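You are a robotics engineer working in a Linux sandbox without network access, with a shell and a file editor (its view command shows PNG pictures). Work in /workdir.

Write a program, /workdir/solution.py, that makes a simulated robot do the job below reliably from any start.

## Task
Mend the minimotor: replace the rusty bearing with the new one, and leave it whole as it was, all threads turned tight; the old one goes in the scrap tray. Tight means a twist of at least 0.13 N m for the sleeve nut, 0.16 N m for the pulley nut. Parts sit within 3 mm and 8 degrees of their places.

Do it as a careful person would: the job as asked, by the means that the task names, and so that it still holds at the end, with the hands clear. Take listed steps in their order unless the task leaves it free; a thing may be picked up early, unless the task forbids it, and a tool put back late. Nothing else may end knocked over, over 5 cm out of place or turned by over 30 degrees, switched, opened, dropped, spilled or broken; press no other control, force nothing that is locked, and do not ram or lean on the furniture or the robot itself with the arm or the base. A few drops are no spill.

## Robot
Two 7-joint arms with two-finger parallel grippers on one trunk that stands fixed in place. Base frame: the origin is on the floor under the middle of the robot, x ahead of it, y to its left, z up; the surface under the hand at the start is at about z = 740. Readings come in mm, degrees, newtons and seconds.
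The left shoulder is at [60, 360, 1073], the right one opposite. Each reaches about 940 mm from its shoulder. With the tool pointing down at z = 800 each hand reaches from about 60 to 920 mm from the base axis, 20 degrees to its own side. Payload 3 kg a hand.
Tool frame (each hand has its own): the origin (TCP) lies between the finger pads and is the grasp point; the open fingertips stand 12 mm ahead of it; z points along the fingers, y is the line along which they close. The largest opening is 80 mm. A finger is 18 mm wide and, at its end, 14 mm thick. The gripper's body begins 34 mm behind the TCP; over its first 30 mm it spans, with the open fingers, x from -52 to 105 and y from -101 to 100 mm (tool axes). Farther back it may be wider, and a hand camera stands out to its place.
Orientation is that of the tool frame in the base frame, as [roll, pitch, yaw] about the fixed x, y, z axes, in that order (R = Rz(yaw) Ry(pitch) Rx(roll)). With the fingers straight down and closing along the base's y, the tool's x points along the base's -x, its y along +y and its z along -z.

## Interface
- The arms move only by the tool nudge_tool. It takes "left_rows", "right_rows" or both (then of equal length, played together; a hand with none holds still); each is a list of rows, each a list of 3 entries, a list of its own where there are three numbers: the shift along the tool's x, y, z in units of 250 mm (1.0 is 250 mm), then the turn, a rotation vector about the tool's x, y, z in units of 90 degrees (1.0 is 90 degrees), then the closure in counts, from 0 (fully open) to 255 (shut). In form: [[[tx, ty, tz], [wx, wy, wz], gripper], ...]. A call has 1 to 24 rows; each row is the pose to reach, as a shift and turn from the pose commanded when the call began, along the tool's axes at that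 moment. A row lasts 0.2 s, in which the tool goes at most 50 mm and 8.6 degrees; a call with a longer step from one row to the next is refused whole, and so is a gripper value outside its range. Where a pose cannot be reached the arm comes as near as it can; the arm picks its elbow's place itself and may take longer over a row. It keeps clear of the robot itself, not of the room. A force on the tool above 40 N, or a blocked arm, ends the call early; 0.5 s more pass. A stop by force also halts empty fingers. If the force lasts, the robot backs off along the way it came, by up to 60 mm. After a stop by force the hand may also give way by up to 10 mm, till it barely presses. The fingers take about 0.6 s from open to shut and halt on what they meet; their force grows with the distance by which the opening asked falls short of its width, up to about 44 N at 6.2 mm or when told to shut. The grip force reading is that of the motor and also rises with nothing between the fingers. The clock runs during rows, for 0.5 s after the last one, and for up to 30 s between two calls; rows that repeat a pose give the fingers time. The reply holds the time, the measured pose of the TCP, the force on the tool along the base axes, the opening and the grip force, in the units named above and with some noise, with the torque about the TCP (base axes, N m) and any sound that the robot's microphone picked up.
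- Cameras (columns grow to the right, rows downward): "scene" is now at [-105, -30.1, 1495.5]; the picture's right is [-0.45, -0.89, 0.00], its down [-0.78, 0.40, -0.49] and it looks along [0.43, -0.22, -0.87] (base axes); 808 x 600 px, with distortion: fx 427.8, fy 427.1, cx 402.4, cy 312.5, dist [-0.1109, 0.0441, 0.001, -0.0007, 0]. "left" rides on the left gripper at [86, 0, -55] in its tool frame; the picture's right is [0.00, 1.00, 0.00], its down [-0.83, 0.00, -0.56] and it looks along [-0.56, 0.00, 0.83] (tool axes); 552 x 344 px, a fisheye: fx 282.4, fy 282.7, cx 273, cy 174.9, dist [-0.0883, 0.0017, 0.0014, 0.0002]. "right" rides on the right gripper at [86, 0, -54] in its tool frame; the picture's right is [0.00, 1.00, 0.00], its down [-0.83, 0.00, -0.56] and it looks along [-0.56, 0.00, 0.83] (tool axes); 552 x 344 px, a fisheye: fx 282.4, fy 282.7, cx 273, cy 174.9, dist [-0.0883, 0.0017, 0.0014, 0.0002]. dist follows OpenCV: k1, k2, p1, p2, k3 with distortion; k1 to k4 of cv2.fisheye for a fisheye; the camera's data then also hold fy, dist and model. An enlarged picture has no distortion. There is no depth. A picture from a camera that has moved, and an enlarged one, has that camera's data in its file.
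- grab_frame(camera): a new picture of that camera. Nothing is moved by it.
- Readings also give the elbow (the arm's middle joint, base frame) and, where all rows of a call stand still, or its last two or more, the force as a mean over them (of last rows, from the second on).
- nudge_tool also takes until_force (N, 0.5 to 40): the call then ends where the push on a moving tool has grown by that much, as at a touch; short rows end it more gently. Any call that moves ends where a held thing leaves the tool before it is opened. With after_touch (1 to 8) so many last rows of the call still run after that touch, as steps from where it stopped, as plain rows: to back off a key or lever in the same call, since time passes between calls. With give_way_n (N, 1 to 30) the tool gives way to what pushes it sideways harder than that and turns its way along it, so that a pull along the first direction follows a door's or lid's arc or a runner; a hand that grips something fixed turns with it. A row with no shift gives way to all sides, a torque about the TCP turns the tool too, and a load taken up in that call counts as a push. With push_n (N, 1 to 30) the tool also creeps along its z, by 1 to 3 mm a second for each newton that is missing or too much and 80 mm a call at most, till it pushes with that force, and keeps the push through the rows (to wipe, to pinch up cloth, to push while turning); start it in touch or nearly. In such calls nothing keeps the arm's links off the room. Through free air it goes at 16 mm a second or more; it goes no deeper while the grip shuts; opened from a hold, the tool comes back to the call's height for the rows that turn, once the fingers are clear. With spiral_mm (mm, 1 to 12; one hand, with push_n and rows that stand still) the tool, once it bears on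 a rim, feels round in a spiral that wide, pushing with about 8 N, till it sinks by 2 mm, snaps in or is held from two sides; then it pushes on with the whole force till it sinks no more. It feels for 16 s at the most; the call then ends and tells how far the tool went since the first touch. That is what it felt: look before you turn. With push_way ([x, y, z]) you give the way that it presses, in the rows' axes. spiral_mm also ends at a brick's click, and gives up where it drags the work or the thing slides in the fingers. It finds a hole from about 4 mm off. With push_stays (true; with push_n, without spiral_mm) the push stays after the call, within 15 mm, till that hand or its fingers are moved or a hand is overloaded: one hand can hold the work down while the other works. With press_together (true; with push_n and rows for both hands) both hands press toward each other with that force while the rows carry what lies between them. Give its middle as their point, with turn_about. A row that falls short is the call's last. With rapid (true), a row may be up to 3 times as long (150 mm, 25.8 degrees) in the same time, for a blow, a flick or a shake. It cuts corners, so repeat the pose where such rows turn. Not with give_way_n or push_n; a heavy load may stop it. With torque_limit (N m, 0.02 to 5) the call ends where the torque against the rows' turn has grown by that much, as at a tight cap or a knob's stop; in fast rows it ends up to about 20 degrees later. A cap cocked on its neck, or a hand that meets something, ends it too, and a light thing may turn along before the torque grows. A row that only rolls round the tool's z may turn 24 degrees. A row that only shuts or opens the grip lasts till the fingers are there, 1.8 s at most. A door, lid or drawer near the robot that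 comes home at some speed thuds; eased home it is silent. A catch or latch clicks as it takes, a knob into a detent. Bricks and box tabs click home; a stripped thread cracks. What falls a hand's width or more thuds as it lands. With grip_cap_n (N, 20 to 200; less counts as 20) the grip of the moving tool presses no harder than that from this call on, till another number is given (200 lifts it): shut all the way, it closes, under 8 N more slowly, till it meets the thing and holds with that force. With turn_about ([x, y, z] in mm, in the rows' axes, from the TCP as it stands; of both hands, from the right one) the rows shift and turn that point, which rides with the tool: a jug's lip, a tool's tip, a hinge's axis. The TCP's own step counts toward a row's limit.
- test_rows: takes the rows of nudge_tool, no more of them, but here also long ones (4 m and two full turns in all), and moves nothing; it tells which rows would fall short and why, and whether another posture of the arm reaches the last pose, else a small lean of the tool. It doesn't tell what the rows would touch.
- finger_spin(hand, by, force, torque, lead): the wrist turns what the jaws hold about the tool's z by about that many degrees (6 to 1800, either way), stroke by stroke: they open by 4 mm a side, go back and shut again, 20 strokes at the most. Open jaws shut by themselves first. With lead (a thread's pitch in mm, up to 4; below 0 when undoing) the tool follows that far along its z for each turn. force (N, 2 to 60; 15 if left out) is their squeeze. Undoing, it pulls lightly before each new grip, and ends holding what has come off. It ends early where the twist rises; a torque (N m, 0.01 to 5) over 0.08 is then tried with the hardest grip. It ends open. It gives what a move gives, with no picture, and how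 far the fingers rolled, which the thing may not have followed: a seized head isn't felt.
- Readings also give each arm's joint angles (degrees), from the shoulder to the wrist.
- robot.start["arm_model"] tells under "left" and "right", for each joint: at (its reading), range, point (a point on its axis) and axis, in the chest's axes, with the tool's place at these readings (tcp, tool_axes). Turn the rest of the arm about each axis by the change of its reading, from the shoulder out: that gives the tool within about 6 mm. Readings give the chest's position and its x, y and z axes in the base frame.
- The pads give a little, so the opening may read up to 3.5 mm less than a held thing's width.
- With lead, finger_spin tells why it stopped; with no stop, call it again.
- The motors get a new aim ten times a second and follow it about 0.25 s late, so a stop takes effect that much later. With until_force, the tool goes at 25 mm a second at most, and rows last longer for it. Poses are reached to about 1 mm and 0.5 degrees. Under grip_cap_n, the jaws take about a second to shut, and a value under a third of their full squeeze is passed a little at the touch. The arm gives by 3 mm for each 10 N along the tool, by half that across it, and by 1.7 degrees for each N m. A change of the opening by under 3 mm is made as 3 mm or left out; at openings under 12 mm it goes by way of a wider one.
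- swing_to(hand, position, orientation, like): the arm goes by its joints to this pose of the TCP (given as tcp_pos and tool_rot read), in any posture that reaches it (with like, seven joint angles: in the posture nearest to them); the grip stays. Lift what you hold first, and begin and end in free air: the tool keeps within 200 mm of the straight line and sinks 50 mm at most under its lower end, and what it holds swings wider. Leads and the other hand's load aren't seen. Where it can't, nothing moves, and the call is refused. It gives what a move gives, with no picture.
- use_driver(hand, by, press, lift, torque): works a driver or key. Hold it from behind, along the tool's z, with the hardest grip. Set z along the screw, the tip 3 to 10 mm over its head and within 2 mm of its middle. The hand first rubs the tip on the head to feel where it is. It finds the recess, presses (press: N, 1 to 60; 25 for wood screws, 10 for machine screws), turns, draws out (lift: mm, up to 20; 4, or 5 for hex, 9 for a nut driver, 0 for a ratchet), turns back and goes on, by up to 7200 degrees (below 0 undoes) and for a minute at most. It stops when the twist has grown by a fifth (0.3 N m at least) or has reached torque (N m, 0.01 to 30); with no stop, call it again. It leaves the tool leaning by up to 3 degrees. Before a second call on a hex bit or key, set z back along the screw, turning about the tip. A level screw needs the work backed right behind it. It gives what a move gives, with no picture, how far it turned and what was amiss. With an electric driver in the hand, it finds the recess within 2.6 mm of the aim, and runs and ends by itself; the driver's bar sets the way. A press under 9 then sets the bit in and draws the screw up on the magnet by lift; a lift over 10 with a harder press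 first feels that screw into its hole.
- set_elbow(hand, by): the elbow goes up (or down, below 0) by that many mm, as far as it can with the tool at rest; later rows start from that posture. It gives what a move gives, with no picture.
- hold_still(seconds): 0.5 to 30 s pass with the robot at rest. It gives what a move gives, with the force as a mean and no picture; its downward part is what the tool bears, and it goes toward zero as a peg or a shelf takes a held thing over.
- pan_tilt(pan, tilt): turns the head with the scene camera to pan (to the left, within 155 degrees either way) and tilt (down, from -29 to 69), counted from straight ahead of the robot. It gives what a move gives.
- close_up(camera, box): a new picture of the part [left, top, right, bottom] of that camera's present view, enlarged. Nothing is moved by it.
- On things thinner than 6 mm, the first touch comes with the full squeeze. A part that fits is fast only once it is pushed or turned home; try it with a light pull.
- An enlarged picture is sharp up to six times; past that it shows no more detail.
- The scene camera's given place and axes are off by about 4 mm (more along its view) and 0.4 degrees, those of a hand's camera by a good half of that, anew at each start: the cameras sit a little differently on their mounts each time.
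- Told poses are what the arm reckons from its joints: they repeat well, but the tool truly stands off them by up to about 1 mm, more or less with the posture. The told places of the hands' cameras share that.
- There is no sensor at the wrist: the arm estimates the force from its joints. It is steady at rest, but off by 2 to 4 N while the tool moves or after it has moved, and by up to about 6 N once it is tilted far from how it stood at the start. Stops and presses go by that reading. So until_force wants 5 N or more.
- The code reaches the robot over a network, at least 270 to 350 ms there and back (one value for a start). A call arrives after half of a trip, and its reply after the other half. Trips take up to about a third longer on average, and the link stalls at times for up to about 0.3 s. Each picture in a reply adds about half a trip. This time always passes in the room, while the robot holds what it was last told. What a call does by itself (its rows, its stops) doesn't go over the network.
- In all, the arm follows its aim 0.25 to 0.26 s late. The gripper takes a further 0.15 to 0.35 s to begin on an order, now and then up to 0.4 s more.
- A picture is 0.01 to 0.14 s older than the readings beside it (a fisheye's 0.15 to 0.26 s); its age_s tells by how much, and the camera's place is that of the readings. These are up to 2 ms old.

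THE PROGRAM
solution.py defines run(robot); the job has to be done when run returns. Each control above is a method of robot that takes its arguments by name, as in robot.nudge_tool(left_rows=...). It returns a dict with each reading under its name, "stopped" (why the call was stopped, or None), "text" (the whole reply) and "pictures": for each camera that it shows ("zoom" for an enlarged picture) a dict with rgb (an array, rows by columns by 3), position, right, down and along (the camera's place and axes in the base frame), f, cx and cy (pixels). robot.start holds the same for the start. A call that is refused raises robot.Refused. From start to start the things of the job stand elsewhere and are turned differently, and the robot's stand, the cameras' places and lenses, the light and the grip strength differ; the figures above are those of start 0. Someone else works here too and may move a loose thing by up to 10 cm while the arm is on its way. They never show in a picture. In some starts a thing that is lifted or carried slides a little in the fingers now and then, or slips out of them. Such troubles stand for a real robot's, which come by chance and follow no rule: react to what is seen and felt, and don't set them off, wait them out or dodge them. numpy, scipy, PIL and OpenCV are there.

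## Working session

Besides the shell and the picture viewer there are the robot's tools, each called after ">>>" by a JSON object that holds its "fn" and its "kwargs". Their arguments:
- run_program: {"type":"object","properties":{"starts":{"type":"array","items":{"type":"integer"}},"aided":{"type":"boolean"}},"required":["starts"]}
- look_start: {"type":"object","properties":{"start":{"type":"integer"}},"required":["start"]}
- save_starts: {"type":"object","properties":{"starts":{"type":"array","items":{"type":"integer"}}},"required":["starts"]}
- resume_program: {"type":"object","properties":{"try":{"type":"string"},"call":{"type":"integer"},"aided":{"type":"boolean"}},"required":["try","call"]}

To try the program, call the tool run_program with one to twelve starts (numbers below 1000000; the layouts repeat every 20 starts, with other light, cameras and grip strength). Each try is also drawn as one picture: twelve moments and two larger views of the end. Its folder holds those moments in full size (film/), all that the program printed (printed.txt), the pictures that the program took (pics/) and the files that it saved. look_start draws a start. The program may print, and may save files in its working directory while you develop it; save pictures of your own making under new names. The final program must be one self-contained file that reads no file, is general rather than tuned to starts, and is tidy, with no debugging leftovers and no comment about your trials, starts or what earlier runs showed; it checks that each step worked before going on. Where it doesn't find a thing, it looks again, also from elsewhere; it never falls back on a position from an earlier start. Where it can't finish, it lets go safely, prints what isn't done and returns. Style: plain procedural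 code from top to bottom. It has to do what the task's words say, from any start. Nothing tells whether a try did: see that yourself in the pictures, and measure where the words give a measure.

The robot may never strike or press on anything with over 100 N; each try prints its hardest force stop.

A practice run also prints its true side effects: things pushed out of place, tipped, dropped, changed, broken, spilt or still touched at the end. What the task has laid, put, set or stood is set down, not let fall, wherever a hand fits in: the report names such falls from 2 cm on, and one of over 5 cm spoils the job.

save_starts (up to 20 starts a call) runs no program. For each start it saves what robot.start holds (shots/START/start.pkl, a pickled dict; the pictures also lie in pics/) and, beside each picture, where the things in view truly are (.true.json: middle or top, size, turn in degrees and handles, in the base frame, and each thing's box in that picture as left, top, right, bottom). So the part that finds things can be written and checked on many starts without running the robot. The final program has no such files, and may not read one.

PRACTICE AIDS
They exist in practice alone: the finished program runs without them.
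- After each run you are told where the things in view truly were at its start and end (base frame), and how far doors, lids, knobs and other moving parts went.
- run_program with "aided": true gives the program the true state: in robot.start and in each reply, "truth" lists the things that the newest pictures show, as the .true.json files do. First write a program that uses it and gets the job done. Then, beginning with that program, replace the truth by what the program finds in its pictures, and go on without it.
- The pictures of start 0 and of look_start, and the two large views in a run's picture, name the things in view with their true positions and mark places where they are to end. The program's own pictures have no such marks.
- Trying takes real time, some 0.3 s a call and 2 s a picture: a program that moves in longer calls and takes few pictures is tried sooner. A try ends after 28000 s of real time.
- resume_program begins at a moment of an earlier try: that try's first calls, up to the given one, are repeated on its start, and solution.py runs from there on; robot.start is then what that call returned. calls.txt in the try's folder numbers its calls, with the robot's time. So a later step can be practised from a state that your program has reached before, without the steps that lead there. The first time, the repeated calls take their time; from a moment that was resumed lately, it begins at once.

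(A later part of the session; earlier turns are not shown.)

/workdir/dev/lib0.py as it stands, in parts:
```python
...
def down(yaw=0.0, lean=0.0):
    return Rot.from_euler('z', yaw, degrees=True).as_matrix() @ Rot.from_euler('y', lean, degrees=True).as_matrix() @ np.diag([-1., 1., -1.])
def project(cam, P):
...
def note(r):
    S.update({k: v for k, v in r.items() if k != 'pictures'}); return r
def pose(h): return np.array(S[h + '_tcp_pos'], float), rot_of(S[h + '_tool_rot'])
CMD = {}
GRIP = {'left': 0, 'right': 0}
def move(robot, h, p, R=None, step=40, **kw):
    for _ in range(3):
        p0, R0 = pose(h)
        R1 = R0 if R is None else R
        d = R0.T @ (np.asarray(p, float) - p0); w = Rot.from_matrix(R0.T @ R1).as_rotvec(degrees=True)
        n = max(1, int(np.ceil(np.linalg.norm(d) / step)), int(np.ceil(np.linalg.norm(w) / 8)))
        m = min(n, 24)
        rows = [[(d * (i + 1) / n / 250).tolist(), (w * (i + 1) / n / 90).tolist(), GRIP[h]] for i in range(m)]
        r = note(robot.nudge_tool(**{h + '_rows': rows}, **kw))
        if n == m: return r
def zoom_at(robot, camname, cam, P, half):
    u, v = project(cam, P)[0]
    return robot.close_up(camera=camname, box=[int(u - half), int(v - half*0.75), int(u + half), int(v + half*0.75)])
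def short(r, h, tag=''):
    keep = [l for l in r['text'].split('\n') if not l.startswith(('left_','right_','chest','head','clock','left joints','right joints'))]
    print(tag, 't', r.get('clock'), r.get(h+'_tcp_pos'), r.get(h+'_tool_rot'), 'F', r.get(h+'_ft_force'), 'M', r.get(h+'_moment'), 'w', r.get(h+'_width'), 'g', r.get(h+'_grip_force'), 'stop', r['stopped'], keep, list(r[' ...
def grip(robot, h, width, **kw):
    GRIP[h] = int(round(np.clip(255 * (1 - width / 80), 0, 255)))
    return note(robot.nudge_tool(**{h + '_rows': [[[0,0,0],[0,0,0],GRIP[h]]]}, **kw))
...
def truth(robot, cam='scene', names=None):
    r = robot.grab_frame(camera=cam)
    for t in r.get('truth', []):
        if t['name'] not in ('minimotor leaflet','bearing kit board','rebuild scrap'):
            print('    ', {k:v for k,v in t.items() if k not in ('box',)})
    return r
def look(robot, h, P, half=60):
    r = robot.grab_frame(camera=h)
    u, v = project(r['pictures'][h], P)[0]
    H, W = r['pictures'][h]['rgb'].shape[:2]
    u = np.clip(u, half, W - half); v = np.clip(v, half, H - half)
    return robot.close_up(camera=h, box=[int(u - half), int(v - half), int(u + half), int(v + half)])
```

```bash
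cd /workdir; cat runs/004*/printed.txt
```

```text
 t 1.9 [454.7, -5.4, 1000.1] [179.8, 0.0, 180.0] F [1.9, -1.1, 2.4] M [0.11, 0.2, -0.03] w 80.0 g 0.0 stop None [] []
 [0, 0, 0] 1 0 3.0 [454.9, -5.7, 1000.2] [179.9, 0.0, 179.9] [0.1, -1.1, 2.1] [27.1, 3.2, 15.8, 125.7, -1.2, 51.2, 43.6]
 [0, 0, 0] 1 0 4.0 [454.9, -5.7, 1000.2] [179.9, 0.0, 179.9] [0.2, -1.1, 2.0] [27.1, 3.2, 15.8, 125.7, -1.2, 51.2, 43.6]
 [0, 0, 0] 1 0 5.1 [454.9, -5.7, 1000.2] [179.9, 0.0, 179.9] [0.2, -1.2, 2.0] [27.1, 3.2, 15.8, 125.7, -1.2, 51.2, 43.6]
 [0, 0, 0] 1 0 6.2 [454.9, -5.7, 1000.2] [179.9, 0.0, 179.9] [0.1, -1.2, 2.0] [27.1, 3.2, 15.8, 125.7, -1.2, 51.2, 43.6]
 [0, 0, 0] 1 5 8.2 [454.9, -5.7, 1000.2] [179.9, 0.0, 179.9] [0.1, -1.2, 2.1] [27.1, 3.2, 15.8, 125.7, -1.2, 51.2, 43.6]
 [0, 0, 0] 1 5 10.2 [454.9, -5.7, 1000.2] [179.9, 0.0, 179.9] [0.2, -1.2, 2.1] [27.1, 3.2, 15.8, 125.7, -1.2, 51.2, 43.6]
 [0.2, 0, 0] 1 0 11.3 [454.9, -5.7, 1000.2] [179.9, 0.0, 179.9] [0.1, -1.1, 2.2] [27.1, 3.2, 15.8, 125.7, -1.2, 51.2, 43.6]
 [0.2, 0, 0] 1 0 12.3 [454.9, -5.7, 1000.2] [179.9, 0.0, 179.9] [0.1, -1.2, 2.2] [27.1, 3.2, 15.8, 125.7, -1.2, 51.2, 43.6]
 [0.2, 0, 0] 1 0 13.4 [454.9, -5.7, 1000.2] [179.9, 0.0, 179.9] [0.2, -1.1, 2.2] [27.1, 3.2, 15.8, 125.7, -1.2, 51.2, 43.6]
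 [0.2, 0, 0] 1 0 14.4 [454.9, -5.7, 1000.2] [179.9, 0.0, 179.9] [0.1, -1.2, 2.1] [27.1, 3.2, 15.8, 125.7, -1.2, 51.2, 43.6]
 [0.2, 0, 0] 1 0 15.4 [453.9, -5.1, 1000.6] [-180.0, 0.0, 180.0] [1.3, -0.8, 1.5] [27.1, 3.1, 15.8, 125.9, -1.1, 51.2, 43.6]
 [0.2, 0, 0] 1 0 16.4 [454.0, -5.0, 1000.4] [179.9, 0.0, 180.0] [1.3, -0.9, 1.6] [27.1, 3.1, 15.8, 125.9, -1.1, 51.2, 43.6]
 [0.2, 0, 0] 1 0 17.5 [453.9, -5.0, 1000.4] [179.9, 0.0, 179.9] [1.3, -0.8, 1.6] [27.1, 3.1, 15.8, 125.9, -1.1, 51.2, 43.6]
 [0.2, 0, 0] 1 0 18.6 [454.0, -5.0, 1000.4] [179.9, 0.0, 179.9] [1.3, -0.9, 1.6] [27.1, 3.1, 15.8, 125.9, -1.1, 51.2, 43.6]
 [-0.2, 0, 0] 1 0 19.6 [454.0, -5.0, 1000.4] [179.9, 0.0, 180.0] [1.4, -0.9, 1.6] [27.1, 3.1, 15.8, 125.9, -1.1, 51.2, 43.6]
 [-0.2, 0, 0] 1 0 20.7 [454.0, -5.0, 1000.4] [179.9, 0.0, 180.0] [1.4, -0.9, 1.6] [27.1, 3.1, 15.8, 125.9, -1.1, 51.2, 43.6]
 [-0.2, 0, 0] 1 0 21.7 [454.0, -5.0, 1000.4] [179.9, 0.0, 180.0] [1.3, -0.8, 1.6] [27.1, 3.1, 15.8, 125.9, -1.1, 51.2, 43.6]
 [-0.2, 0, 0] 1 0 22.7 [454.0, -5.0, 1000.4] [179.9, 0.0, 180.0] [1.3, -0.8, 1.7] [27.1, 3.1, 15.8, 125.9, -1.1, 51.2, 43.6]
 [-0.2, 0, 0] 1 0 23.8 [454.0, -5.0, 1000.4] [179.9, 0.0, 180.0] [1.3, -0.8, 1.6] [27.1, 3.1, 15.8, 125.9, -1.1, 51.2, 43.6]
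 [-0.2, 0, 0] 1 0 24.8 [454.8, -5.5, 1000.1] [179.9, -0.1, 180.0] [0.1, 0.1, 1.8] [27.1, 3.3, 15.8, 125.7, -1.2, 51.2, 43.6]
 [-0.2, 0, 0] 1 0 26.1 [454.7, -5.5, 1000.2] [179.9, 0.0, 180.0] [0.1, 0.0, 1.8] [27.1, 3.2, 15.8, 125.7, -1.2, 51.2, 43.6]
 [-0.2, 0, 0] 1 0 27.2 [454.7, -5.5, 1000.2] [179.9, 0.0, 180.0] [0.1, 0.2, 1.9] [27.1, 3.2, 15.8, 125.7, -1.2, 51.2, 43.6]
 [0, 0.3, 0] 1 0 28.3 [455.2, -4.5, 1000.3] [179.9, 0.0, 180.0] [0.1, -1.1, 1.7] [27.0, 3.2, 15.8, 125.8, -1.1, 51.2, 43.4]
 [0, 0.3, 0] 1 0 29.3 [455.2, -4.6, 1000.3] [179.9, 0.0, 179.9] [0.0, -1.1, 1.7] [27.0, 3.2, 15.8, 125.8, -1.1, 51.2, 43.5]
 [0, 0.3, 0] 1 0 30.4 [455.2, -4.6, 1000.3] [179.9, 0.0, 180.0] [0.1, -1.1, 1.8] [27.0, 3.2, 15.8, 125.8, -1.1, 51.2, 43.5]
 [0, 0.3, 0] 1 0 31.4 [455.2, -4.6, 1000.3] [179.9, 0.0, 180.0] [0.1, -1.1, 1.6] [27.0, 3.2, 15.8, 125.8, -1.1, 51.2, 43.5]
 [0, 0.3, 0] 1 0 32.4 [455.9, -3.6, 1000.2] [179.9, 0.0, 180.0] [0.5, -2.4, 1.5] [27.0, 3.1, 15.7, 125.9, -1.1, 51.2, 43.3]
 [0, 0.3, 0] 1 0 33.5 [455.1, -3.6, 1000.1] [179.9, 0.0, 179.9] [2.2, -0.9, 1.6] [27.0, 3.1, 15.7, 126.0, -1.1, 51.2, 43.3]
 [0, -0.3, 0] 1 0 34.5 [455.1, -3.5, 1000.1] [179.9, 0.0, 179.9] [2.2, -0.8, 1.8] [27.0, 3.1, 15.7, 126.0, -1.1, 51.2, 43.3]
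 [0, -0.3, 0] 1 0 35.5 [455.1, -3.5, 1000.1] [179.9, 0.0, 179.9] [2.2, -0.8, 1.8] [27.0, 3.1, 15.7, 126.0, -1.1, 51.2, 43.3]
 [0, -0.3, 0] 1 0 36.6 [454.6, -4.4, 1000.0] [179.9, 0.0, 179.9] [1.9, -0.3, 2.5] [27.1, 3.1, 15.8, 125.9, -1.1, 51.2, 43.5]
 [0, -0.3, 0] 1 0 37.6 [454.7, -4.4, 1000.0] [179.9, 0.0, 179.9] [1.8, -0.3, 2.5] [27.0, 3.1, 15.8, 125.9, -1.1, 51.2, 43.5]
 [0, -0.3, 0] 1 0 38.6 [454.7, -4.4, 1000.0] [179.9, 0.0, 179.9] [1.8, -0.2, 2.5] [27.0, 3.1, 15.8, 125.9, -1.1, 51.2, 43.5]
 [0, -0.3, 0] 1 0 39.6 [455.1, -5.6, 1000.0] [179.9, 0.0, 179.9] [0.6, 0.1, 2.4] [27.1, 3.3, 15.8, 125.7, -1.2, 51.2, 43.6]
 [0, 0, -20] 2 0 40.9 [455.2, -5.6, 1020.3] [-180.0, 0.0, 179.9] [1.3, 0.2, 2.0] [27.0, 1.7, 15.9, 124.4, -0.6, 54.0, 43.2]
 [0, 0, 20] 2 0 42.1 [454.5, -5.3, 1000.0] [179.9, -0.1, 179.9] [1.0, 0.9, 2.7] [27.0, 3.2, 15.9, 125.7, -1.2, 51.3, 43.6]
 [0, 0, -20] 2 0 43.4 [455.2, -4.9, 1020.4] [-180.0, 0.0, 180.0] [1.3, -0.4, 2.1] [26.9, 1.6, 15.9, 124.5, -0.5, 54.0, 43.1]
 [0, 0, 20] 2 0 44.6 [454.9, -5.4, 1000.3] [179.9, -0.1, 179.9] [0.7, -0.6, 3.0] [27.0, 3.3, 15.9, 125.7, -1.2, 51.3, 43.6]
 [0, 0, -20] 2 0 45.9 [455.2, -5.5, 1020.6] [-180.0, 0.0, 179.9] [2.7, -0.5, 1.1] [26.9, 1.6, 16.0, 124.4, -0.6, 54.0, 43.1]
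 [0, 0, 20] 2 0 47.2 [455.1, -5.3, 1000.0] [179.9, -0.1, 179.9] [0.9, -0.3, 1.9] [26.9, 3.3, 16.0, 125.7, -1.2, 51.3, 43.6]
 [0, 0, -20] 2 0 48.4 [455.2, -5.7, 1020.0] [-180.0, 0.0, 179.9] [0.8, -0.4, 0.7] [26.8, 1.7, 16.1, 124.4, -0.6, 54.0, 43.2]
 [0, 0, 20] 2 0 49.7 [455.0, -5.4, 999.7] [179.9, -0.1, 179.9] [2.0, -2.0, 2.8] [26.9, 3.3, 16.1, 125.7, -1.2, 51.3, 43.6]
 [0, 0, -20] 10 0 52.5 [455.2, -5.7, 1019.6] [-180.0, 0.0, 180.0] [2.5, -0.9, 0.1] [26.8, 1.8, 16.1, 124.4, -0.6, 53.9, 43.2]
 [0, 0, 20] 10 0 55.3 [455.1, -5.6, 999.6] [179.9, -0.1, 179.9] [1.3, -0.3, 2.2] [26.8, 3.3, 16.1, 125.7, -1.2, 51.2, 43.6]
 [0, 0, -20] 10 0 58.1 [455.1, -5.3, 1020.5] [-180.0, 0.0, 179.9] [0.7, 0.9, 0.0] [26.7, 1.7, 16.2, 124.4, -0.6, 54.1, 43.1]
 [0, 0, 20] 10 0 60.9 [454.9, -5.4, 999.8] [179.9, -0.1, 179.9] [1.6, -0.1, 3.5] [26.7, 3.3, 16.2, 125.8, -1.2, 51.2, 43.6]
 [0, 0, -20] 10 0 63.8 [454.9, -5.3, 1019.8] [-180.0, 0.0, 180.0] [0.9, 1.0, 1.0] [26.6, 1.7, 16.2, 124.4, -0.6, 54.0, 43.2]
 [0, 0, 20] 10 0 66.6 [455.0, -5.3, 1000.2] [179.9, -0.1, 179.9] [3.2, -1.2, 3.7] [26.7, 3.3, 16.2, 125.7, -1.2, 51.2, 43.6]
 [0, 0, -20] 2 5 68.8 [455.0, -5.4, 1020.2] [179.9, 0.0, 180.0] [3.1, -0.3, 0.5] [26.6, 1.7, 16.3, 124.4, -0.6, 54.0, 43.2]
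 [0, 0, 20] 2 5 71.1 [455.2, -5.5, 1000.3] [179.9, 0.0, 179.9] [0.4, -1.4, 3.2] [26.6, 3.3, 16.3, 125.7, -1.2, 51.2, 43.6]
 [0, 0, -20] 2 5 73.4 [454.9, -5.6, 1019.9] [179.9, 0.0, 179.9] [1.6, -0.2, 0.7] [26.5, 1.7, 16.3, 124.4, -0.6, 54.0, 43.2]
 [0, 0, 20] 2 5 75.7 [455.0, -5.4, 1000.4] [179.9, 0.0, 180.0] [0.9, -1.6, 1.5] [26.6, 3.3, 16.3, 125.7, -1.2, 51.2, 43.6]
 [0, 0, -20] 2 5 78.0 [455.1, -5.7, 1020.3] [179.9, 0.0, 179.9] [0.6, -1.8, 1.2] [26.5, 1.7, 16.4, 124.4, -0.6, 54.1, 43.2]
 [0, 0, 20] 2 5 80.3 [455.2, -5.3, 1000.5] [179.9, 0.0, 179.9] [2.1, -0.6, 3.4] [26.5, 3.2, 16.4, 125.7, -1.2, 51.3, 43.6]
 [0, 100, 0] 3 0 81.8 [454.6, 95.0, 1000.1] [-179.9, 0.0, 179.9] [1.4, -1.9, 1.6] [22.0, -7.2, 11.8, 138.1, 2.1, 48.9, 32.2]
 [0, -100, 0] 3 0 83.2 [455.4, -5.4, 1000.1] [179.7, -0.1, 180.0] [0.4, 0.4, 2.9] [26.0, 3.4, 16.9, 125.5, -1.4, 51.5, 43.8]
 [0, 100, 0] 3 0 84.7 [455.0, 95.3, 999.3] [-179.9, 0.0, 179.9] [1.2, -1.6, 2.6] [21.4, -7.1, 12.3, 138.1, 2.1, 48.9, 32.1]
 [0, -100, 0] 3 0 86.1 [455.1, -6.1, 999.5] [179.7, -0.1, -180.0] [-0.1, -1.0, 2.7] [25.5, 3.5, 17.5, 125.5, -1.5, 51.4, 43.9]
 [0, 100, 0] 3 0 87.5 [454.9, 94.8, 999.9] [-179.9, 0.0, 179.9] [2.9, -0.3, 1.3] [20.9, -7.1, 12.8, 138.0, 2.2, 49.0, 32.1]
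 [0, -100, 0] 3 0 89.2 [454.5, -5.1, 999.8] [179.7, -0.1, -180.0] [1.5, -0.5, 1.9] [25.0, 3.3, 18.0, 125.7, -1.5, 51.4, 43.9]
[454.9, -4.6, 999.9] [179.9, 0.0, -180.0]
```

```bash
cd /workdir; python3 - <<'E'
s=open('dev/lib0.py').read()
a=s.index('def move('); b=s.index('def zoom_at')
s=s[:a]+'''def sync(h): CMD[h] = pose(h)
def move(robot, h, p, R=None, step=40, free=True, **kw):
    if h not in CMD: sync(h)
    for _ in range(3):
        p0, R0 = CMD[h]
        R1 = R0 if R is None else R
        d = R0.T @ (np.asarray(p, float) - p0); w = Rot.from_matrix(R0.T @ R1).as_rotvec(degrees=True)
        n = max(1, int(np.ceil(np.linalg.norm(d) / step)), int(np.ceil(np.linalg.norm(w) / 8)))
        m = min(n, 24)
        rows = [[(d * (i + 1) / n / 250).tolist(), (w * (i + 1) / n / 90).tolist(), GRIP[h]] for i in range(m)]
        r = note(robot.nudge_tool(**{h + '_rows': rows}, **kw))
        CMD[h] = (p0 + R0 @ d * m / n, R0 @ Rot.from_rotvec(w * m / n, degrees=True).as_matrix())
        if r['stopped'] or 'push_n' in kw or 'give_way_n' in kw: sync(h); return r
        if free:
            pm, Rm = pose(h); pc, Rc = CMD[h]
            CMD[h] = (pc + 0.3 * (pm - pc), Rc @ Rot.from_rotvec(0.3 * Rot.from_matrix(Rc.T @ Rm).as_rotvec()).as_matrix())
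        if n == m: return r
def spin(robot, h, **kw):
    r = note(robot.finger_spin(hand=h, **kw)); sync(h); short(r, h, 'spin %s' % kw); return r
'''+s[b:]
s=s.replace("""print('    ', {k:v for k,v in t.items() if k not in ('box',)})""","""print('    ', t['name'], t.get('centre'), t.get('size'), t.get('yaw'), t.get('tilt'), t.get('foot_top_z'), {k:v for k,v in t.items() if k not in ('box','name','centre','size','yaw','tilt','foot_top_z')} or '') if names is None or any(n in t['name'] for n in names) else None""")
s=s.replace("'left joints','right joints'))]","'left joints','right joints'))] + [l[l.index(':'):] for l in r['text'].split('\\n') if l.startswith(h+' joints')]")
open('dev/lib0.py','w').write(s)
E
cat dev/lib0.py > solution.py; cat >> solution.py <<'E'

def run(robot):
    note(robot.start); h='left'
    short(move(robot, h, [455, -5, 1000], down(0)), h)
    short(grip(robot, h, 45), h)
    short(move(robot, h, [455, -5, 935], down(0)), h)
    look(robot, h, [455,-5,930], 90)
    short(grip(robot, h, 0), h)
    look(robot, h, [455,-5,930], 90)
    r = spin(robot, h, by=-360, force=30, torque=0.6, lead=-1.25); print(r.keys())
    truth(robot, h, ['pulley'])
    look(robot, h, [455,-5,930], 90)
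    r = spin(robot, h, by=-1800, force=30, lead=-1.25)
    truth(robot, h, ['pulley'])
    look(robot, h, [455,-5,930], 90)
E
```

```text
(no output)
```

>>> {"fn": "run_program", "kwargs": {"starts": [0], "aided": true}}

```text
start 0: the program ran to its end; ended at 124 s after 16 calls; force stops 0; side effects: none; picture: runs/005_start0/film.png
truly, at the start (base frame, mm): end shield middle [455.0, -5.0, 871.0], turned -90.0 degrees; drive pulley middle [455.0, -5.0, 911.0], turned -90.0 degrees; new bearing middle [338.0, -190.0, 763.0], turned 171.0 degrees; sleeve nut middle [455.0, 40.0, 885.0], turned -90.0 degrees; sleeve nut middle [455.0, -50.0, 885.0], turned -90.0 degrees; pulley nut middle [455.0, -5.0, 931.0], turned -90.0 degrees; rebuild scrap top [450.0, -260.0, 761.0], turned -90.0 degrees; minimotor leaflet middle [742.0, -201.0, 873.0], turned -96.0 degrees; minimotor body middle [467.0, -5.0, 846.0], turned -90.0 degrees; scrap tray middle [450.0, -260.0, 768.0], turned -90.0 degrees; bearing kit board middle [445.0, -5.0, 763.0], turned -90.0 degrees
truly, at the end (base frame, mm): end shield middle [455.0, -5.0, 871.0], turned -89.0 degrees; drive pulley middle [454.0, -5.0, 911.0], turned -75.0 degrees; new bearing middle [338.0, -190.0, 763.0], turned 171.0 degrees; sleeve nut middle [454.0, 40.0, 885.0], turned -89.0 degrees; sleeve nut middle [455.0, -50.0, 885.0], turned -89.0 degrees; pulley nut middle [455.0, -5.0, 935.0], turned -170.0 degrees; rebuild scrap top [450.0, -260.0, 761.0], turned -90.0 degrees; minimotor body middle [467.0, -4.0, 846.0], turned -89.0 degrees; bearing kit board middle [445.0, -5.0, 763.0], turned -90.0 degrees; scrap tray middle [450.0, -260.0, 768.0], turned -90.0 degrees; minimotor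 leaflet middle [742.0, -201.0, 873.0], turned -96.0 degrees
 t 2.7 [455.1, -4.9, 1000.0] [-180.0, 0.0, 180.0] F [1.2, -1.0, 2.5] M [0.05, 0.1, -0.08] w 80.0 g 0.0 stop None [': [250.0, -70.0]'] []
 t 4.2 [455.1, -4.9, 1000.0] [179.9, 0.0, 180.0] F [1.1, -1.1, 2.5] M [0.04, 0.08, -0.05] w 45.0 g 0.1 stop None [': [250.0, -70.0]'] []
 t 5.6 [455.9, -5.0, 934.9] [179.9, -0.1, 179.9] F [0.9, -0.8, 1.6] M [0.09, 0.01, 0.03] w 45.0 g 0.1 stop None [': [260.0, -70.0]'] []
 t 8.1 [455.9, -5.1, 935.2] [179.9, 0.0, 179.9] F [0.7, -1.0, 2.2] M [0.09, -0.02, 0.04] w 27.5 g 44.3 stop None [': [260.0, -70.0]'] []
spin {'by': -360, 'force': 30, 'torque': 0.6, 'lead': -1.25} t 55.0 [454.5, -4.7, 937.2] [179.9, 0.0, 125.2] F [1.3, 0.3, 0.5] M [0.02, -0.11, -0.07] w 42.8 g 0.0 stop None ['fingers rolled: -360.0', 'strokes: 5'] []
dict_keys(['stopped', 'text', 'clock', 'left_tcp_pos', 'left_tool_rot', 'left_ft_force', 'left_mean force', 'left_moment', 'left_width', 'left_grip_force', 'left_joint angles', 'left_elbow', 'right_tcp_pos', 'right_tool_rot', 'right_ft_force', 'right_mean force', 'right_moment', 'right_width', 'right_grip_force', 'right_joint angles', 'right_elbow', 'chest position', 'chest axes', 'head pan, tilt', 'fingers rolled', 'strokes', 'truth', 'pictures'])
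     drive pulley [454.0, -5.0, 911.0] [56.0, 56.0, 24.0] -75.0 0 [899.0, 924.0] 
     pulley nut [455.0, -5.0, 932.0] [28.0, 28.0, 14.0] 81.0 0 [925.0, 939.0] 
spin {'by': -1800, 'force': 30, 'lead': -1.25} t 122.2 [454.3, -5.0, 939.8] [179.6, 0.1, -124.6] F [0.6, 0.5, 1.7] M [-0.13, -0.03, -0.13] w 41.8 g 0.1 stop None ['fingers rolled: -830.0', 'strokes: 6'] []
     drive pulley [454.0, -5.0, 911.0] [56.0, 56.0, 24.0] -75.0 0 [899.0, 923.0] 
     pulley nut [455.0, -5.0, 935.0] [28.0, 28.0, 14.0] -170.0 0 [928.0, 942.0]
```

```bash
cd /workdir; cat > dev/mont.py <<'E'
import sys,glob,math
from PIL import Image, ImageDraw
# usage: mont.py out cols size files...
out,cols,size=sys.argv[1],int(sys.argv[2]),int(sys.argv[3]); fs=sys.argv[4:]
ims=[Image.open(f).convert('RGB') for f in fs]
ims=[i.resize((size,int(i.height*size/i.width)),Image.LANCZOS) for i in ims]
h=max(i.height for i in ims); rows=math.ceil(len(ims)/cols)
W=Image.new('RGB',(cols*size,rows*h))
for j,(im,f) in enumerate(zip(ims,fs)):
    ImageDraw.Draw(im).text((3,3),f.split('/')[-1],fill=(255,255,0)); W.paste(im,((j%cols)*size,(j//cols)*h))
W.save(out)
E
python3 dev/mont.py view/a.png 4 400 runs/005*/pics/*zoom.png; cat runs/005*/calls.txt
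```

```text
1 2.7 s nudge_tool
2 4.2 s nudge_tool
3 5.6 s nudge_tool
4 6.0 s grab_frame
5 6.5 s close_up
6 8.1 s nudge_tool
7 8.4 s grab_frame
8 8.9 s close_up
9 55.0 s finger_spin
10 55.4 s grab_frame
11 55.8 s grab_frame
12 56.3 s close_up
13 122.2 s finger_spin
14 122.6 s grab_frame
15 123.1 s grab_frame
16 123.6 s close_up
```

View /workdir/view/a.png

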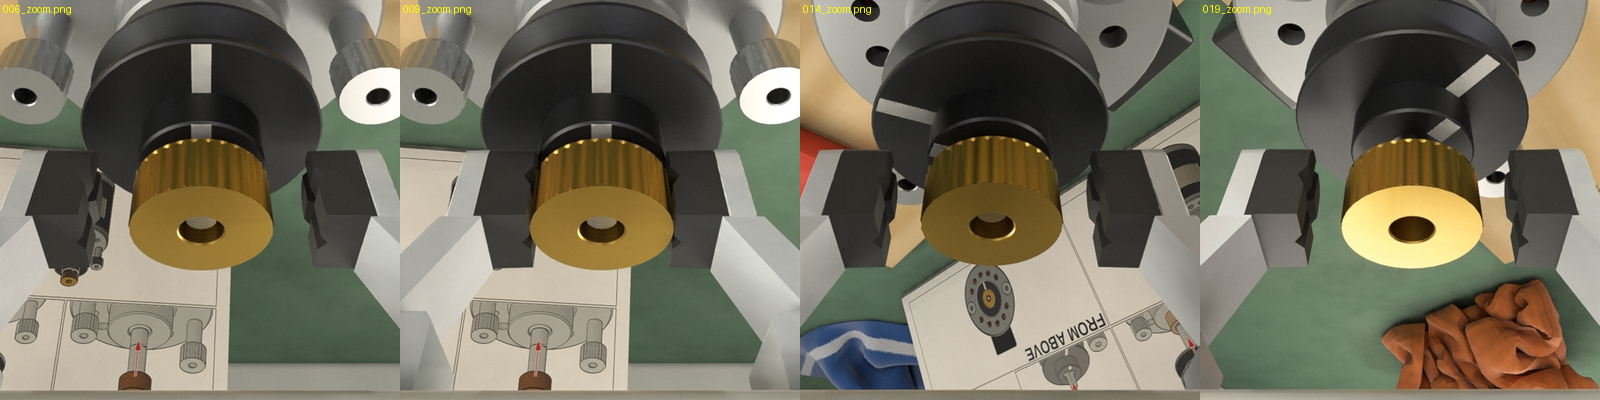

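```bash
cd /workdir; cat dev/lib0.py > solution.py; cat >> solution.py <<'E'

def run(robot):
    note(robot.start); h='left'
    short(move(robot, h, [300, 130, 1000], down(0)), h)
    r = robot.pan_tilt(pan=15, tilt=45)
    for w in (80, 30):
        short(grip(robot, h, w), h)
        for k,(yaw,lean) in enumerate(((0,-40),(90,0))):
            R = Rot.from_euler('y', lean, degrees=True).as_matrix() @ down(yaw)
            if k==1: R = Rot.from_euler('y', -40, degrees=True).as_matrix() @ down(-90)
            short(move(robot, h, [400, 130, 1100], R), h)
            cam = robot.grab_frame(camera='scene')['pictures']['scene']
            p,Rm = pose(h)
            zoom_at(robot,'scene',cam,p - 25*Rm[:,2],100)
E
```

```text
(no output)
```

>>> {"fn": "run_program", "kwargs": {"starts": [0], "aided": true}}

```text
start 0: the program ran to its end; ended at 22 s after 16 calls; force stops 0; side effects: none; picture: runs/006_start0/film.png
truly, at the start (base frame, mm): end shield middle [455.0, -5.0, 871.0], turned -90.0 degrees; drive pulley middle [455.0, -5.0, 911.0], turned -90.0 degrees; new bearing middle [338.0, -190.0, 763.0], turned 171.0 degrees; sleeve nut middle [455.0, 40.0, 885.0], turned -90.0 degrees; sleeve nut middle [455.0, -50.0, 885.0], turned -90.0 degrees; pulley nut middle [455.0, -5.0, 931.0], turned -90.0 degrees; rebuild scrap top [450.0, -260.0, 761.0], turned -90.0 degrees; minimotor leaflet middle [742.0, -201.0, 873.0], turned -96.0 degrees; minimotor body middle [467.0, -5.0, 846.0], turned -90.0 degrees; scrap tray middle [450.0, -260.0, 768.0], turned -90.0 degrees; bearing kit board middle [445.0, -5.0, 763.0], turned -90.0 degrees
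truly, at the end (base frame, mm): end shield middle [455.0, -5.0, 871.0], turned -90.0 degrees; drive pulley middle [455.0, -5.0, 911.0], turned -90.0 degrees; new bearing middle [338.0, -190.0, 763.0], turned 171.0 degrees; sleeve nut middle [455.0, 40.0, 885.0], turned -90.0 degrees; sleeve nut middle [455.0, -50.0, 885.0], turned -90.0 degrees; pulley nut middle [455.0, -5.0, 931.0], turned -90.0 degrees; rebuild scrap top [450.0, -260.0, 761.0], turned -90.0 degrees; minimotor body middle [467.0, -5.0, 846.0], turned -90.0 degrees; minimotor leaflet middle [742.0, -201.0, 873.0], turned -96.0 degrees; bearing kit board middle [445.0, -5.0, 763.0], turned -90.0 degrees; scrap tray middle [450.0, -260.0, 768.0], turned -90.0 degrees
 t 2.1 [300.0, 129.6, 999.8] [179.9, 0.2, -180.0] F [-0.2, -1.0, 3.2] M [0.11, -0.04, 0.01] w 80.0 g 0.1 stop None [': [300.0, -120.0]'] []
 t 5.0 [300.3, 129.6, 1000.0] [179.9, 0.0, 180.0] F [0.7, -1.0, 2.4] M [0.07, 0.06, 0.0] w 80.0 g 0.1 stop None [': [300.0, -120.0]'] []
 t 6.8 [400.3, 129.5, 1100.0] [-179.7, 39.7, -179.7] F [-0.6, -1.2, 1.6] M [-0.07, 0.15, -0.06] w 80.0 g 0.0 stop None [': [290.0, -120.0]'] []
 t 11.0 [399.8, 129.8, 1099.8] [140.0, -0.1, 89.9] F [-1.1, -0.5, 1.8] M [-0.2, 0.02, -0.03] w 80.0 g 0.1 stop None [': [200.0, -210.0]'] []
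 t 13.7 [400.2, 129.8, 1099.9] [140.0, 0.0, 90.1] F [-1.8, -0.5, 1.3] M [-0.16, -0.02, -0.02] w 29.8 g 0.0 stop None [': [200.0, -210.0]'] []
 t 16.9 [400.0, 130.1, 1099.7] [-179.7, 40.2, -179.6] F [-1.2, -0.6, 4.0] M [-0.13, 0.25, 0.09] w 29.8 g 0.0 stop None [': [290.0, -120.0]'] []
 t 21.2 [400.0, 130.2, 1100.1] [140.2, 0.0, 89.9] F [0.1, -0.7, 3.0] M [-0.07, 0.29, 0.07] w 29.8 g 0.0 stop None [': [200.0, -210.0]'] []
```

```bash
cd /workdir; python3 dev/mont.py view/a.png 2 808 runs/006*/pics/*zoom.png
```

```text
(no output)
```

View /workdir/view/a.png

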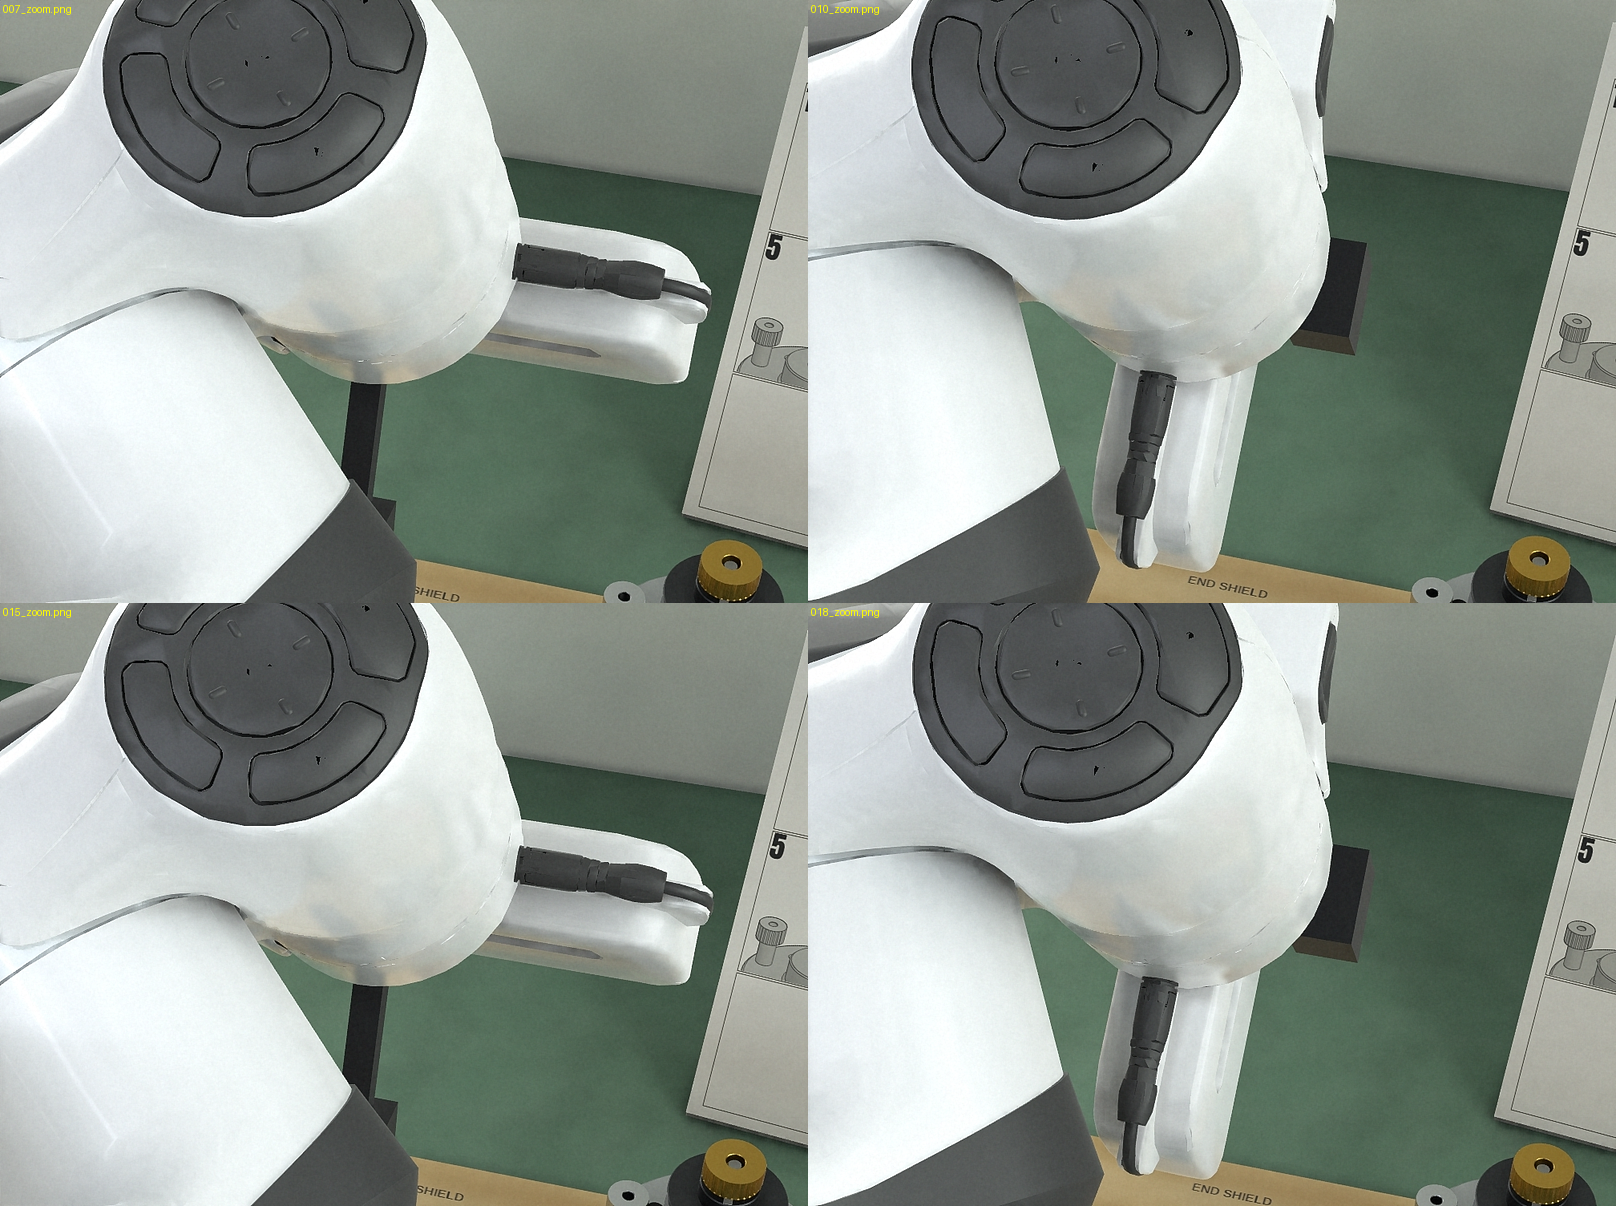

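```bash
cd /workdir; cat dev/lib0.py > solution.py; cat >> solution.py <<'E'

def run(robot):
    note(robot.start); h='left'
    r = robot.pan_tilt(pan=5, tilt=25)
    grip(robot, h, 30)
    for yaw in (180, 90):
        R = Rot.from_euler('y', 20, degrees=True).as_matrix() @ down(yaw - 180)
        short(move(robot, h, [430, 40, 1230], R), h)
        cam = robot.grab_frame(camera='scene')['pictures']['scene']
        p,Rm = pose(h)
        z = zoom_at(robot,'scene',cam,p - 25*Rm[:,2],70)['pictures']['zoom']
        im = z['rgb'].copy()
        for a in range(-60,61,10):
            for b in (12,0,-10,-20,-34,-44):
                ax = 1 if yaw==180 else 0
                u,v = project(z, p + a*Rm[:,ax] + b*Rm[:,2])[0]
                cv2.circle(im,(int(u),int(v)),2,(255,0,0),-1)
        Image.fromarray(im).save(f'grid{yaw}.png')
E
```

```text
(no output)
```

>>> {"fn": "run_program", "kwargs": {"starts": [0], "aided": true}}

```text
start 0: the program ran to its end; ended at 11 s after 8 calls; force stops 0; side effects: none; picture: runs/007_start0/film.png
truly, at the start (base frame, mm): end shield middle [455.0, -5.0, 871.0], turned -90.0 degrees; drive pulley middle [455.0, -5.0, 911.0], turned -90.0 degrees; new bearing middle [338.0, -190.0, 763.0], turned 171.0 degrees; sleeve nut middle [455.0, 40.0, 885.0], turned -90.0 degrees; sleeve nut middle [455.0, -50.0, 885.0], turned -90.0 degrees; pulley nut middle [455.0, -5.0, 931.0], turned -90.0 degrees; rebuild scrap top [450.0, -260.0, 761.0], turned -90.0 degrees; minimotor leaflet middle [742.0, -201.0, 873.0], turned -96.0 degrees; minimotor body middle [467.0, -5.0, 846.0], turned -90.0 degrees; scrap tray middle [450.0, -260.0, 768.0], turned -90.0 degrees; bearing kit board middle [445.0,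 -5.0, 763.0], turned -90.0 degrees
truly, at the end (base frame, mm): end shield middle [455.0, -5.0, 871.0], turned -90.0 degrees; drive pulley middle [455.0, -5.0, 911.0], turned -90.0 degrees; new bearing middle [338.0, -190.0, 763.0], turned 171.0 degrees; sleeve nut middle [455.0, 40.0, 885.0], turned -90.0 degrees; sleeve nut middle [455.0, -50.0, 885.0], turned -90.0 degrees; pulley nut middle [455.0, -5.0, 931.0], turned -90.0 degrees; rebuild scrap top [450.0, -260.0, 761.0], turned -90.0 degrees; minimotor leaflet middle [742.0, -201.0, 873.0], turned -96.0 degrees; scrap tray middle [450.0, -260.0, 768.0], turned -90.0 degrees; minimotor body middle [467.0, -5.0, 846.0], turned -90.0 degrees
 t 5.2 [429.7, 39.8, 1230.2] [179.8, -19.7, 179.8] F [2.0, 1.4, 2.1] M [-0.08, 0.05, -0.02] w 29.8 g 0.1 stop None [': [240.0, -80.0]'] []
 t 9.8 [430.5, 40.0, 1229.6] [-160.0, 0.4, 89.9] F [1.0, 1.1, 1.7] M [-0.05, -0.04, 0.04] w 29.8 g 0.1 stop None [': [150.0, -170.0]'] []
```

```bash
cd /workdir; ls runs/007*; python3 dev/mont.py view/a.png 2 808 runs/007*/grid*.png
```

```text
calls.txt
film
film.png
grid180.png
grid90.png
pics
printed.txt
solution.py
```

View /workdir/view/a.png

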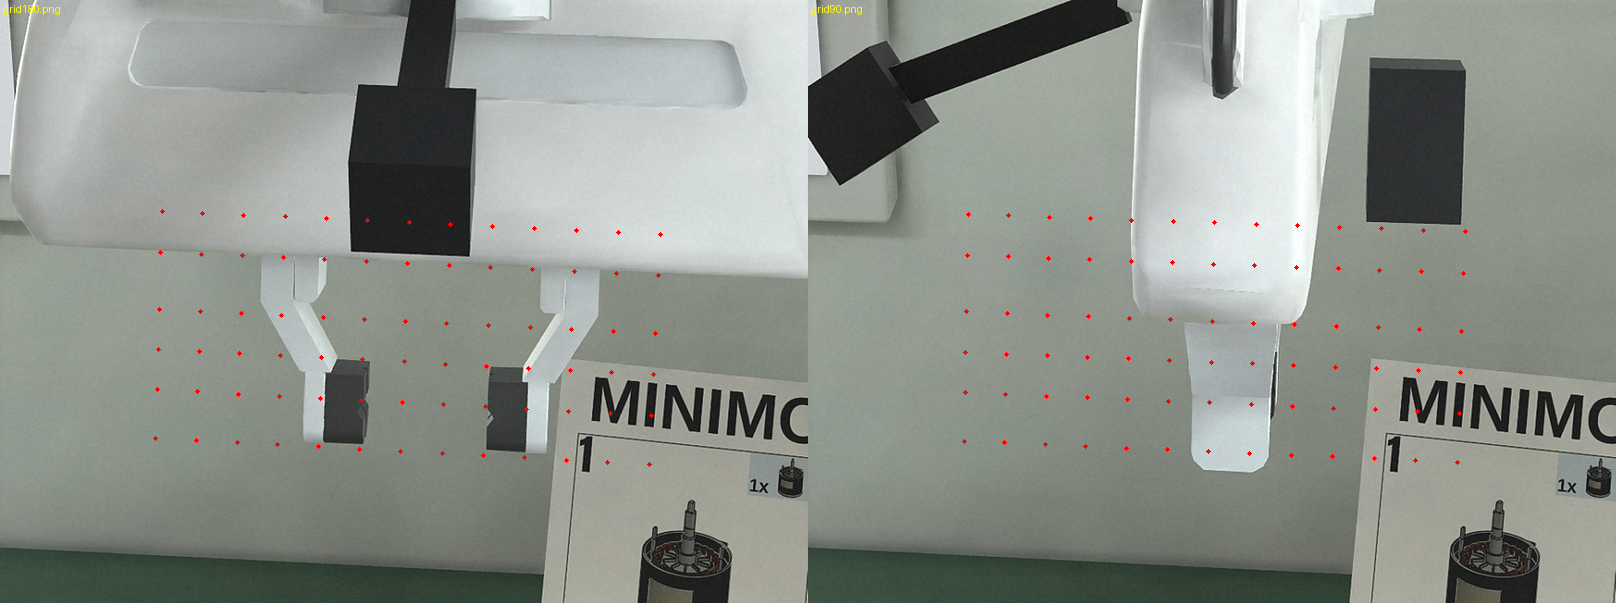

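```bash
cd /workdir; cat dev/lib0.py > solution.py; cat >> solution.py <<'E'

def run(robot):
    note(robot.start); h='left'
    for i in range(5):
        r = spin(robot, h, by=-1800, force=30, lead=-1.25)
        truth(robot, h, ['pulley'])
        if r['left_width'] < 30: break
    GRIP[h]=255
    p,R=pose(h)
    short(move(robot,h,p+[0,0,25]),h)
    truth(robot, h, ['pulley'])
    look(robot, h, [455,-5,930], 70)
E
```

```text
(no output)
```

>>> {"fn": "resume_program", "kwargs": {"try": "005_start0", "call": 13, "aided": true}}

```text
start 0: the program ran to its end; ended at 235 s after 8 calls; force stops 0; side effects: rebuild top is still touched; picture: runs/008_start0/film.png
truly, at the start (base frame, mm): end shield middle [455.0, -5.0, 871.0], turned -90.0 degrees; drive pulley middle [455.0, -5.0, 911.0], turned -90.0 degrees; new bearing middle [338.0, -190.0, 763.0], turned 171.0 degrees; sleeve nut middle [455.0, 40.0, 885.0], turned -90.0 degrees; sleeve nut middle [455.0, -50.0, 885.0], turned -90.0 degrees; pulley nut middle [455.0, -5.0, 931.0], turned -90.0 degrees; rebuild scrap top [450.0, -260.0, 761.0], turned -90.0 degrees; minimotor leaflet middle [742.0, -201.0, 873.0], turned -96.0 degrees; minimotor body middle [467.0, -5.0, 846.0], turned -90.0 degrees; scrap tray middle [450.0, -260.0, 768.0], turned -90.0 degrees; bearing kit board middle [445.0, -5.0, 763.0], turned -90.0 degrees
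truly, at the end (base frame, mm): end shield middle [455.0, -5.0, 871.0], turned -89.0 degrees; drive pulley middle [455.0, -5.0, 911.0], turned -75.0 degrees; new bearing middle [338.0, -190.0, 763.0], turned 171.0 degrees; sleeve nut middle [454.0, 40.0, 885.0], turned -89.0 degrees; sleeve nut middle [455.0, -50.0, 885.0], turned -89.0 degrees; pulley nut middle [455.0, -5.0, 969.0], turned 10.0 degrees; rebuild scrap top [450.0, -260.0, 761.0], turned -90.0 degrees; minimotor body middle [467.0, -5.0, 846.0], turned -89.0 degrees; bearing kit board middle [445.0, -5.0, 763.0], turned -90.0 degrees; scrap tray middle [450.0, -260.0, 768.0], turned -90.0 degrees; minimotor leaflet middle [742.0, -201.0, 873.0], turned -96.0 degrees
spin {'by': -1800, 'force': 30, 'lead': -1.25} t 185.3 [454.7, -4.0, 942.5] [180.0, -0.2, -124.6] F [0.2, -0.3, 1.4] M [-0.07, -0.09, -0.03] w 41.8 g 0.1 stop None ['fingers rolled: -720.0', 'strokes: 5'] []
     drive pulley [454.0, -5.0, 911.0] [56.0, 56.0, 24.0] -75.0 0 [899.0, 924.0] 
     pulley nut [455.0, -5.0, 937.0] [28.0, 28.0, 14.0] -170.0 0 [930.0, 944.0] 
spin {'by': -1800, 'force': 30, 'lead': -1.25} t 232.1 [454.8, -4.1, 948.7] [-179.9, 0.3, -124.8] F [0.4, -1.1, 0.4] M [0.08, -0.07, -0.11] w 26.8 g 26.1 stop it has come off its thread and is still held ['fingers rolled: -540.0', 'strokes: 4', 'stopped: it has come off its thread and is still held'] []
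     drive pulley [455.0, -5.0, 911.0] [56.0, 56.0, 24.0] -75.0 0 [899.0, 923.0] 
     pulley nut [455.0, -5.0, 944.0] [28.0, 28.0, 14.0] 10.0 0 [937.0, 951.0] 
 t 233.8 [455.0, -4.1, 972.9] [-180.0, 0.3, -124.8] F [1.4, 0.0, 0.3] M [-0.02, 0.06, -0.04] w 26.6 g 44.0 stop None [': [310.0, -20.0]'] []
     drive pulley [455.0, -5.0, 911.0] [56.0, 56.0, 24.0] -75.0 0 [899.0, 923.0] 
     pulley nut [455.0, -4.0, 969.0] [28.0, 28.0, 14.0] 10.0 0 [962.0, 976.0]
```

```bash
cd /workdir; ls runs/008*/pics; cat runs/008*/calls.txt
```

```text
020_left.json
020_left.png
023_left.json
023_left.png
025_left.json
025_left.png
026_left.json
026_left.png
027_zoom.json
027_zoom.png
1 2.7 s nudge_tool
2 4.2 s nudge_tool
3 5.6 s nudge_tool
4 6.0 s grab_frame
5 6.5 s close_up
6 8.1 s nudge_tool
7 8.4 s grab_frame
8 8.9 s close_up
9 55.0 s finger_spin
10 55.4 s grab_frame
11 55.8 s grab_frame
12 56.3 s close_up
13 122.2 s finger_spin
14 185.3 s finger_spin
15 185.6 s grab_frame
16 232.1 s finger_spin
17 232.5 s grab_frame
18 233.8 s nudge_tool
19 234.0 s grab_frame
20 234.5 s grab_frame
21 235.0 s close_up
```

```bash
cd /workdir; cat > solution.py <<'E'
import time
def run(robot):
    t=time.time()
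    robot.hold_still(seconds=20)
    print('real', t, time.time()-t)
E
```

```text
(no output)
```

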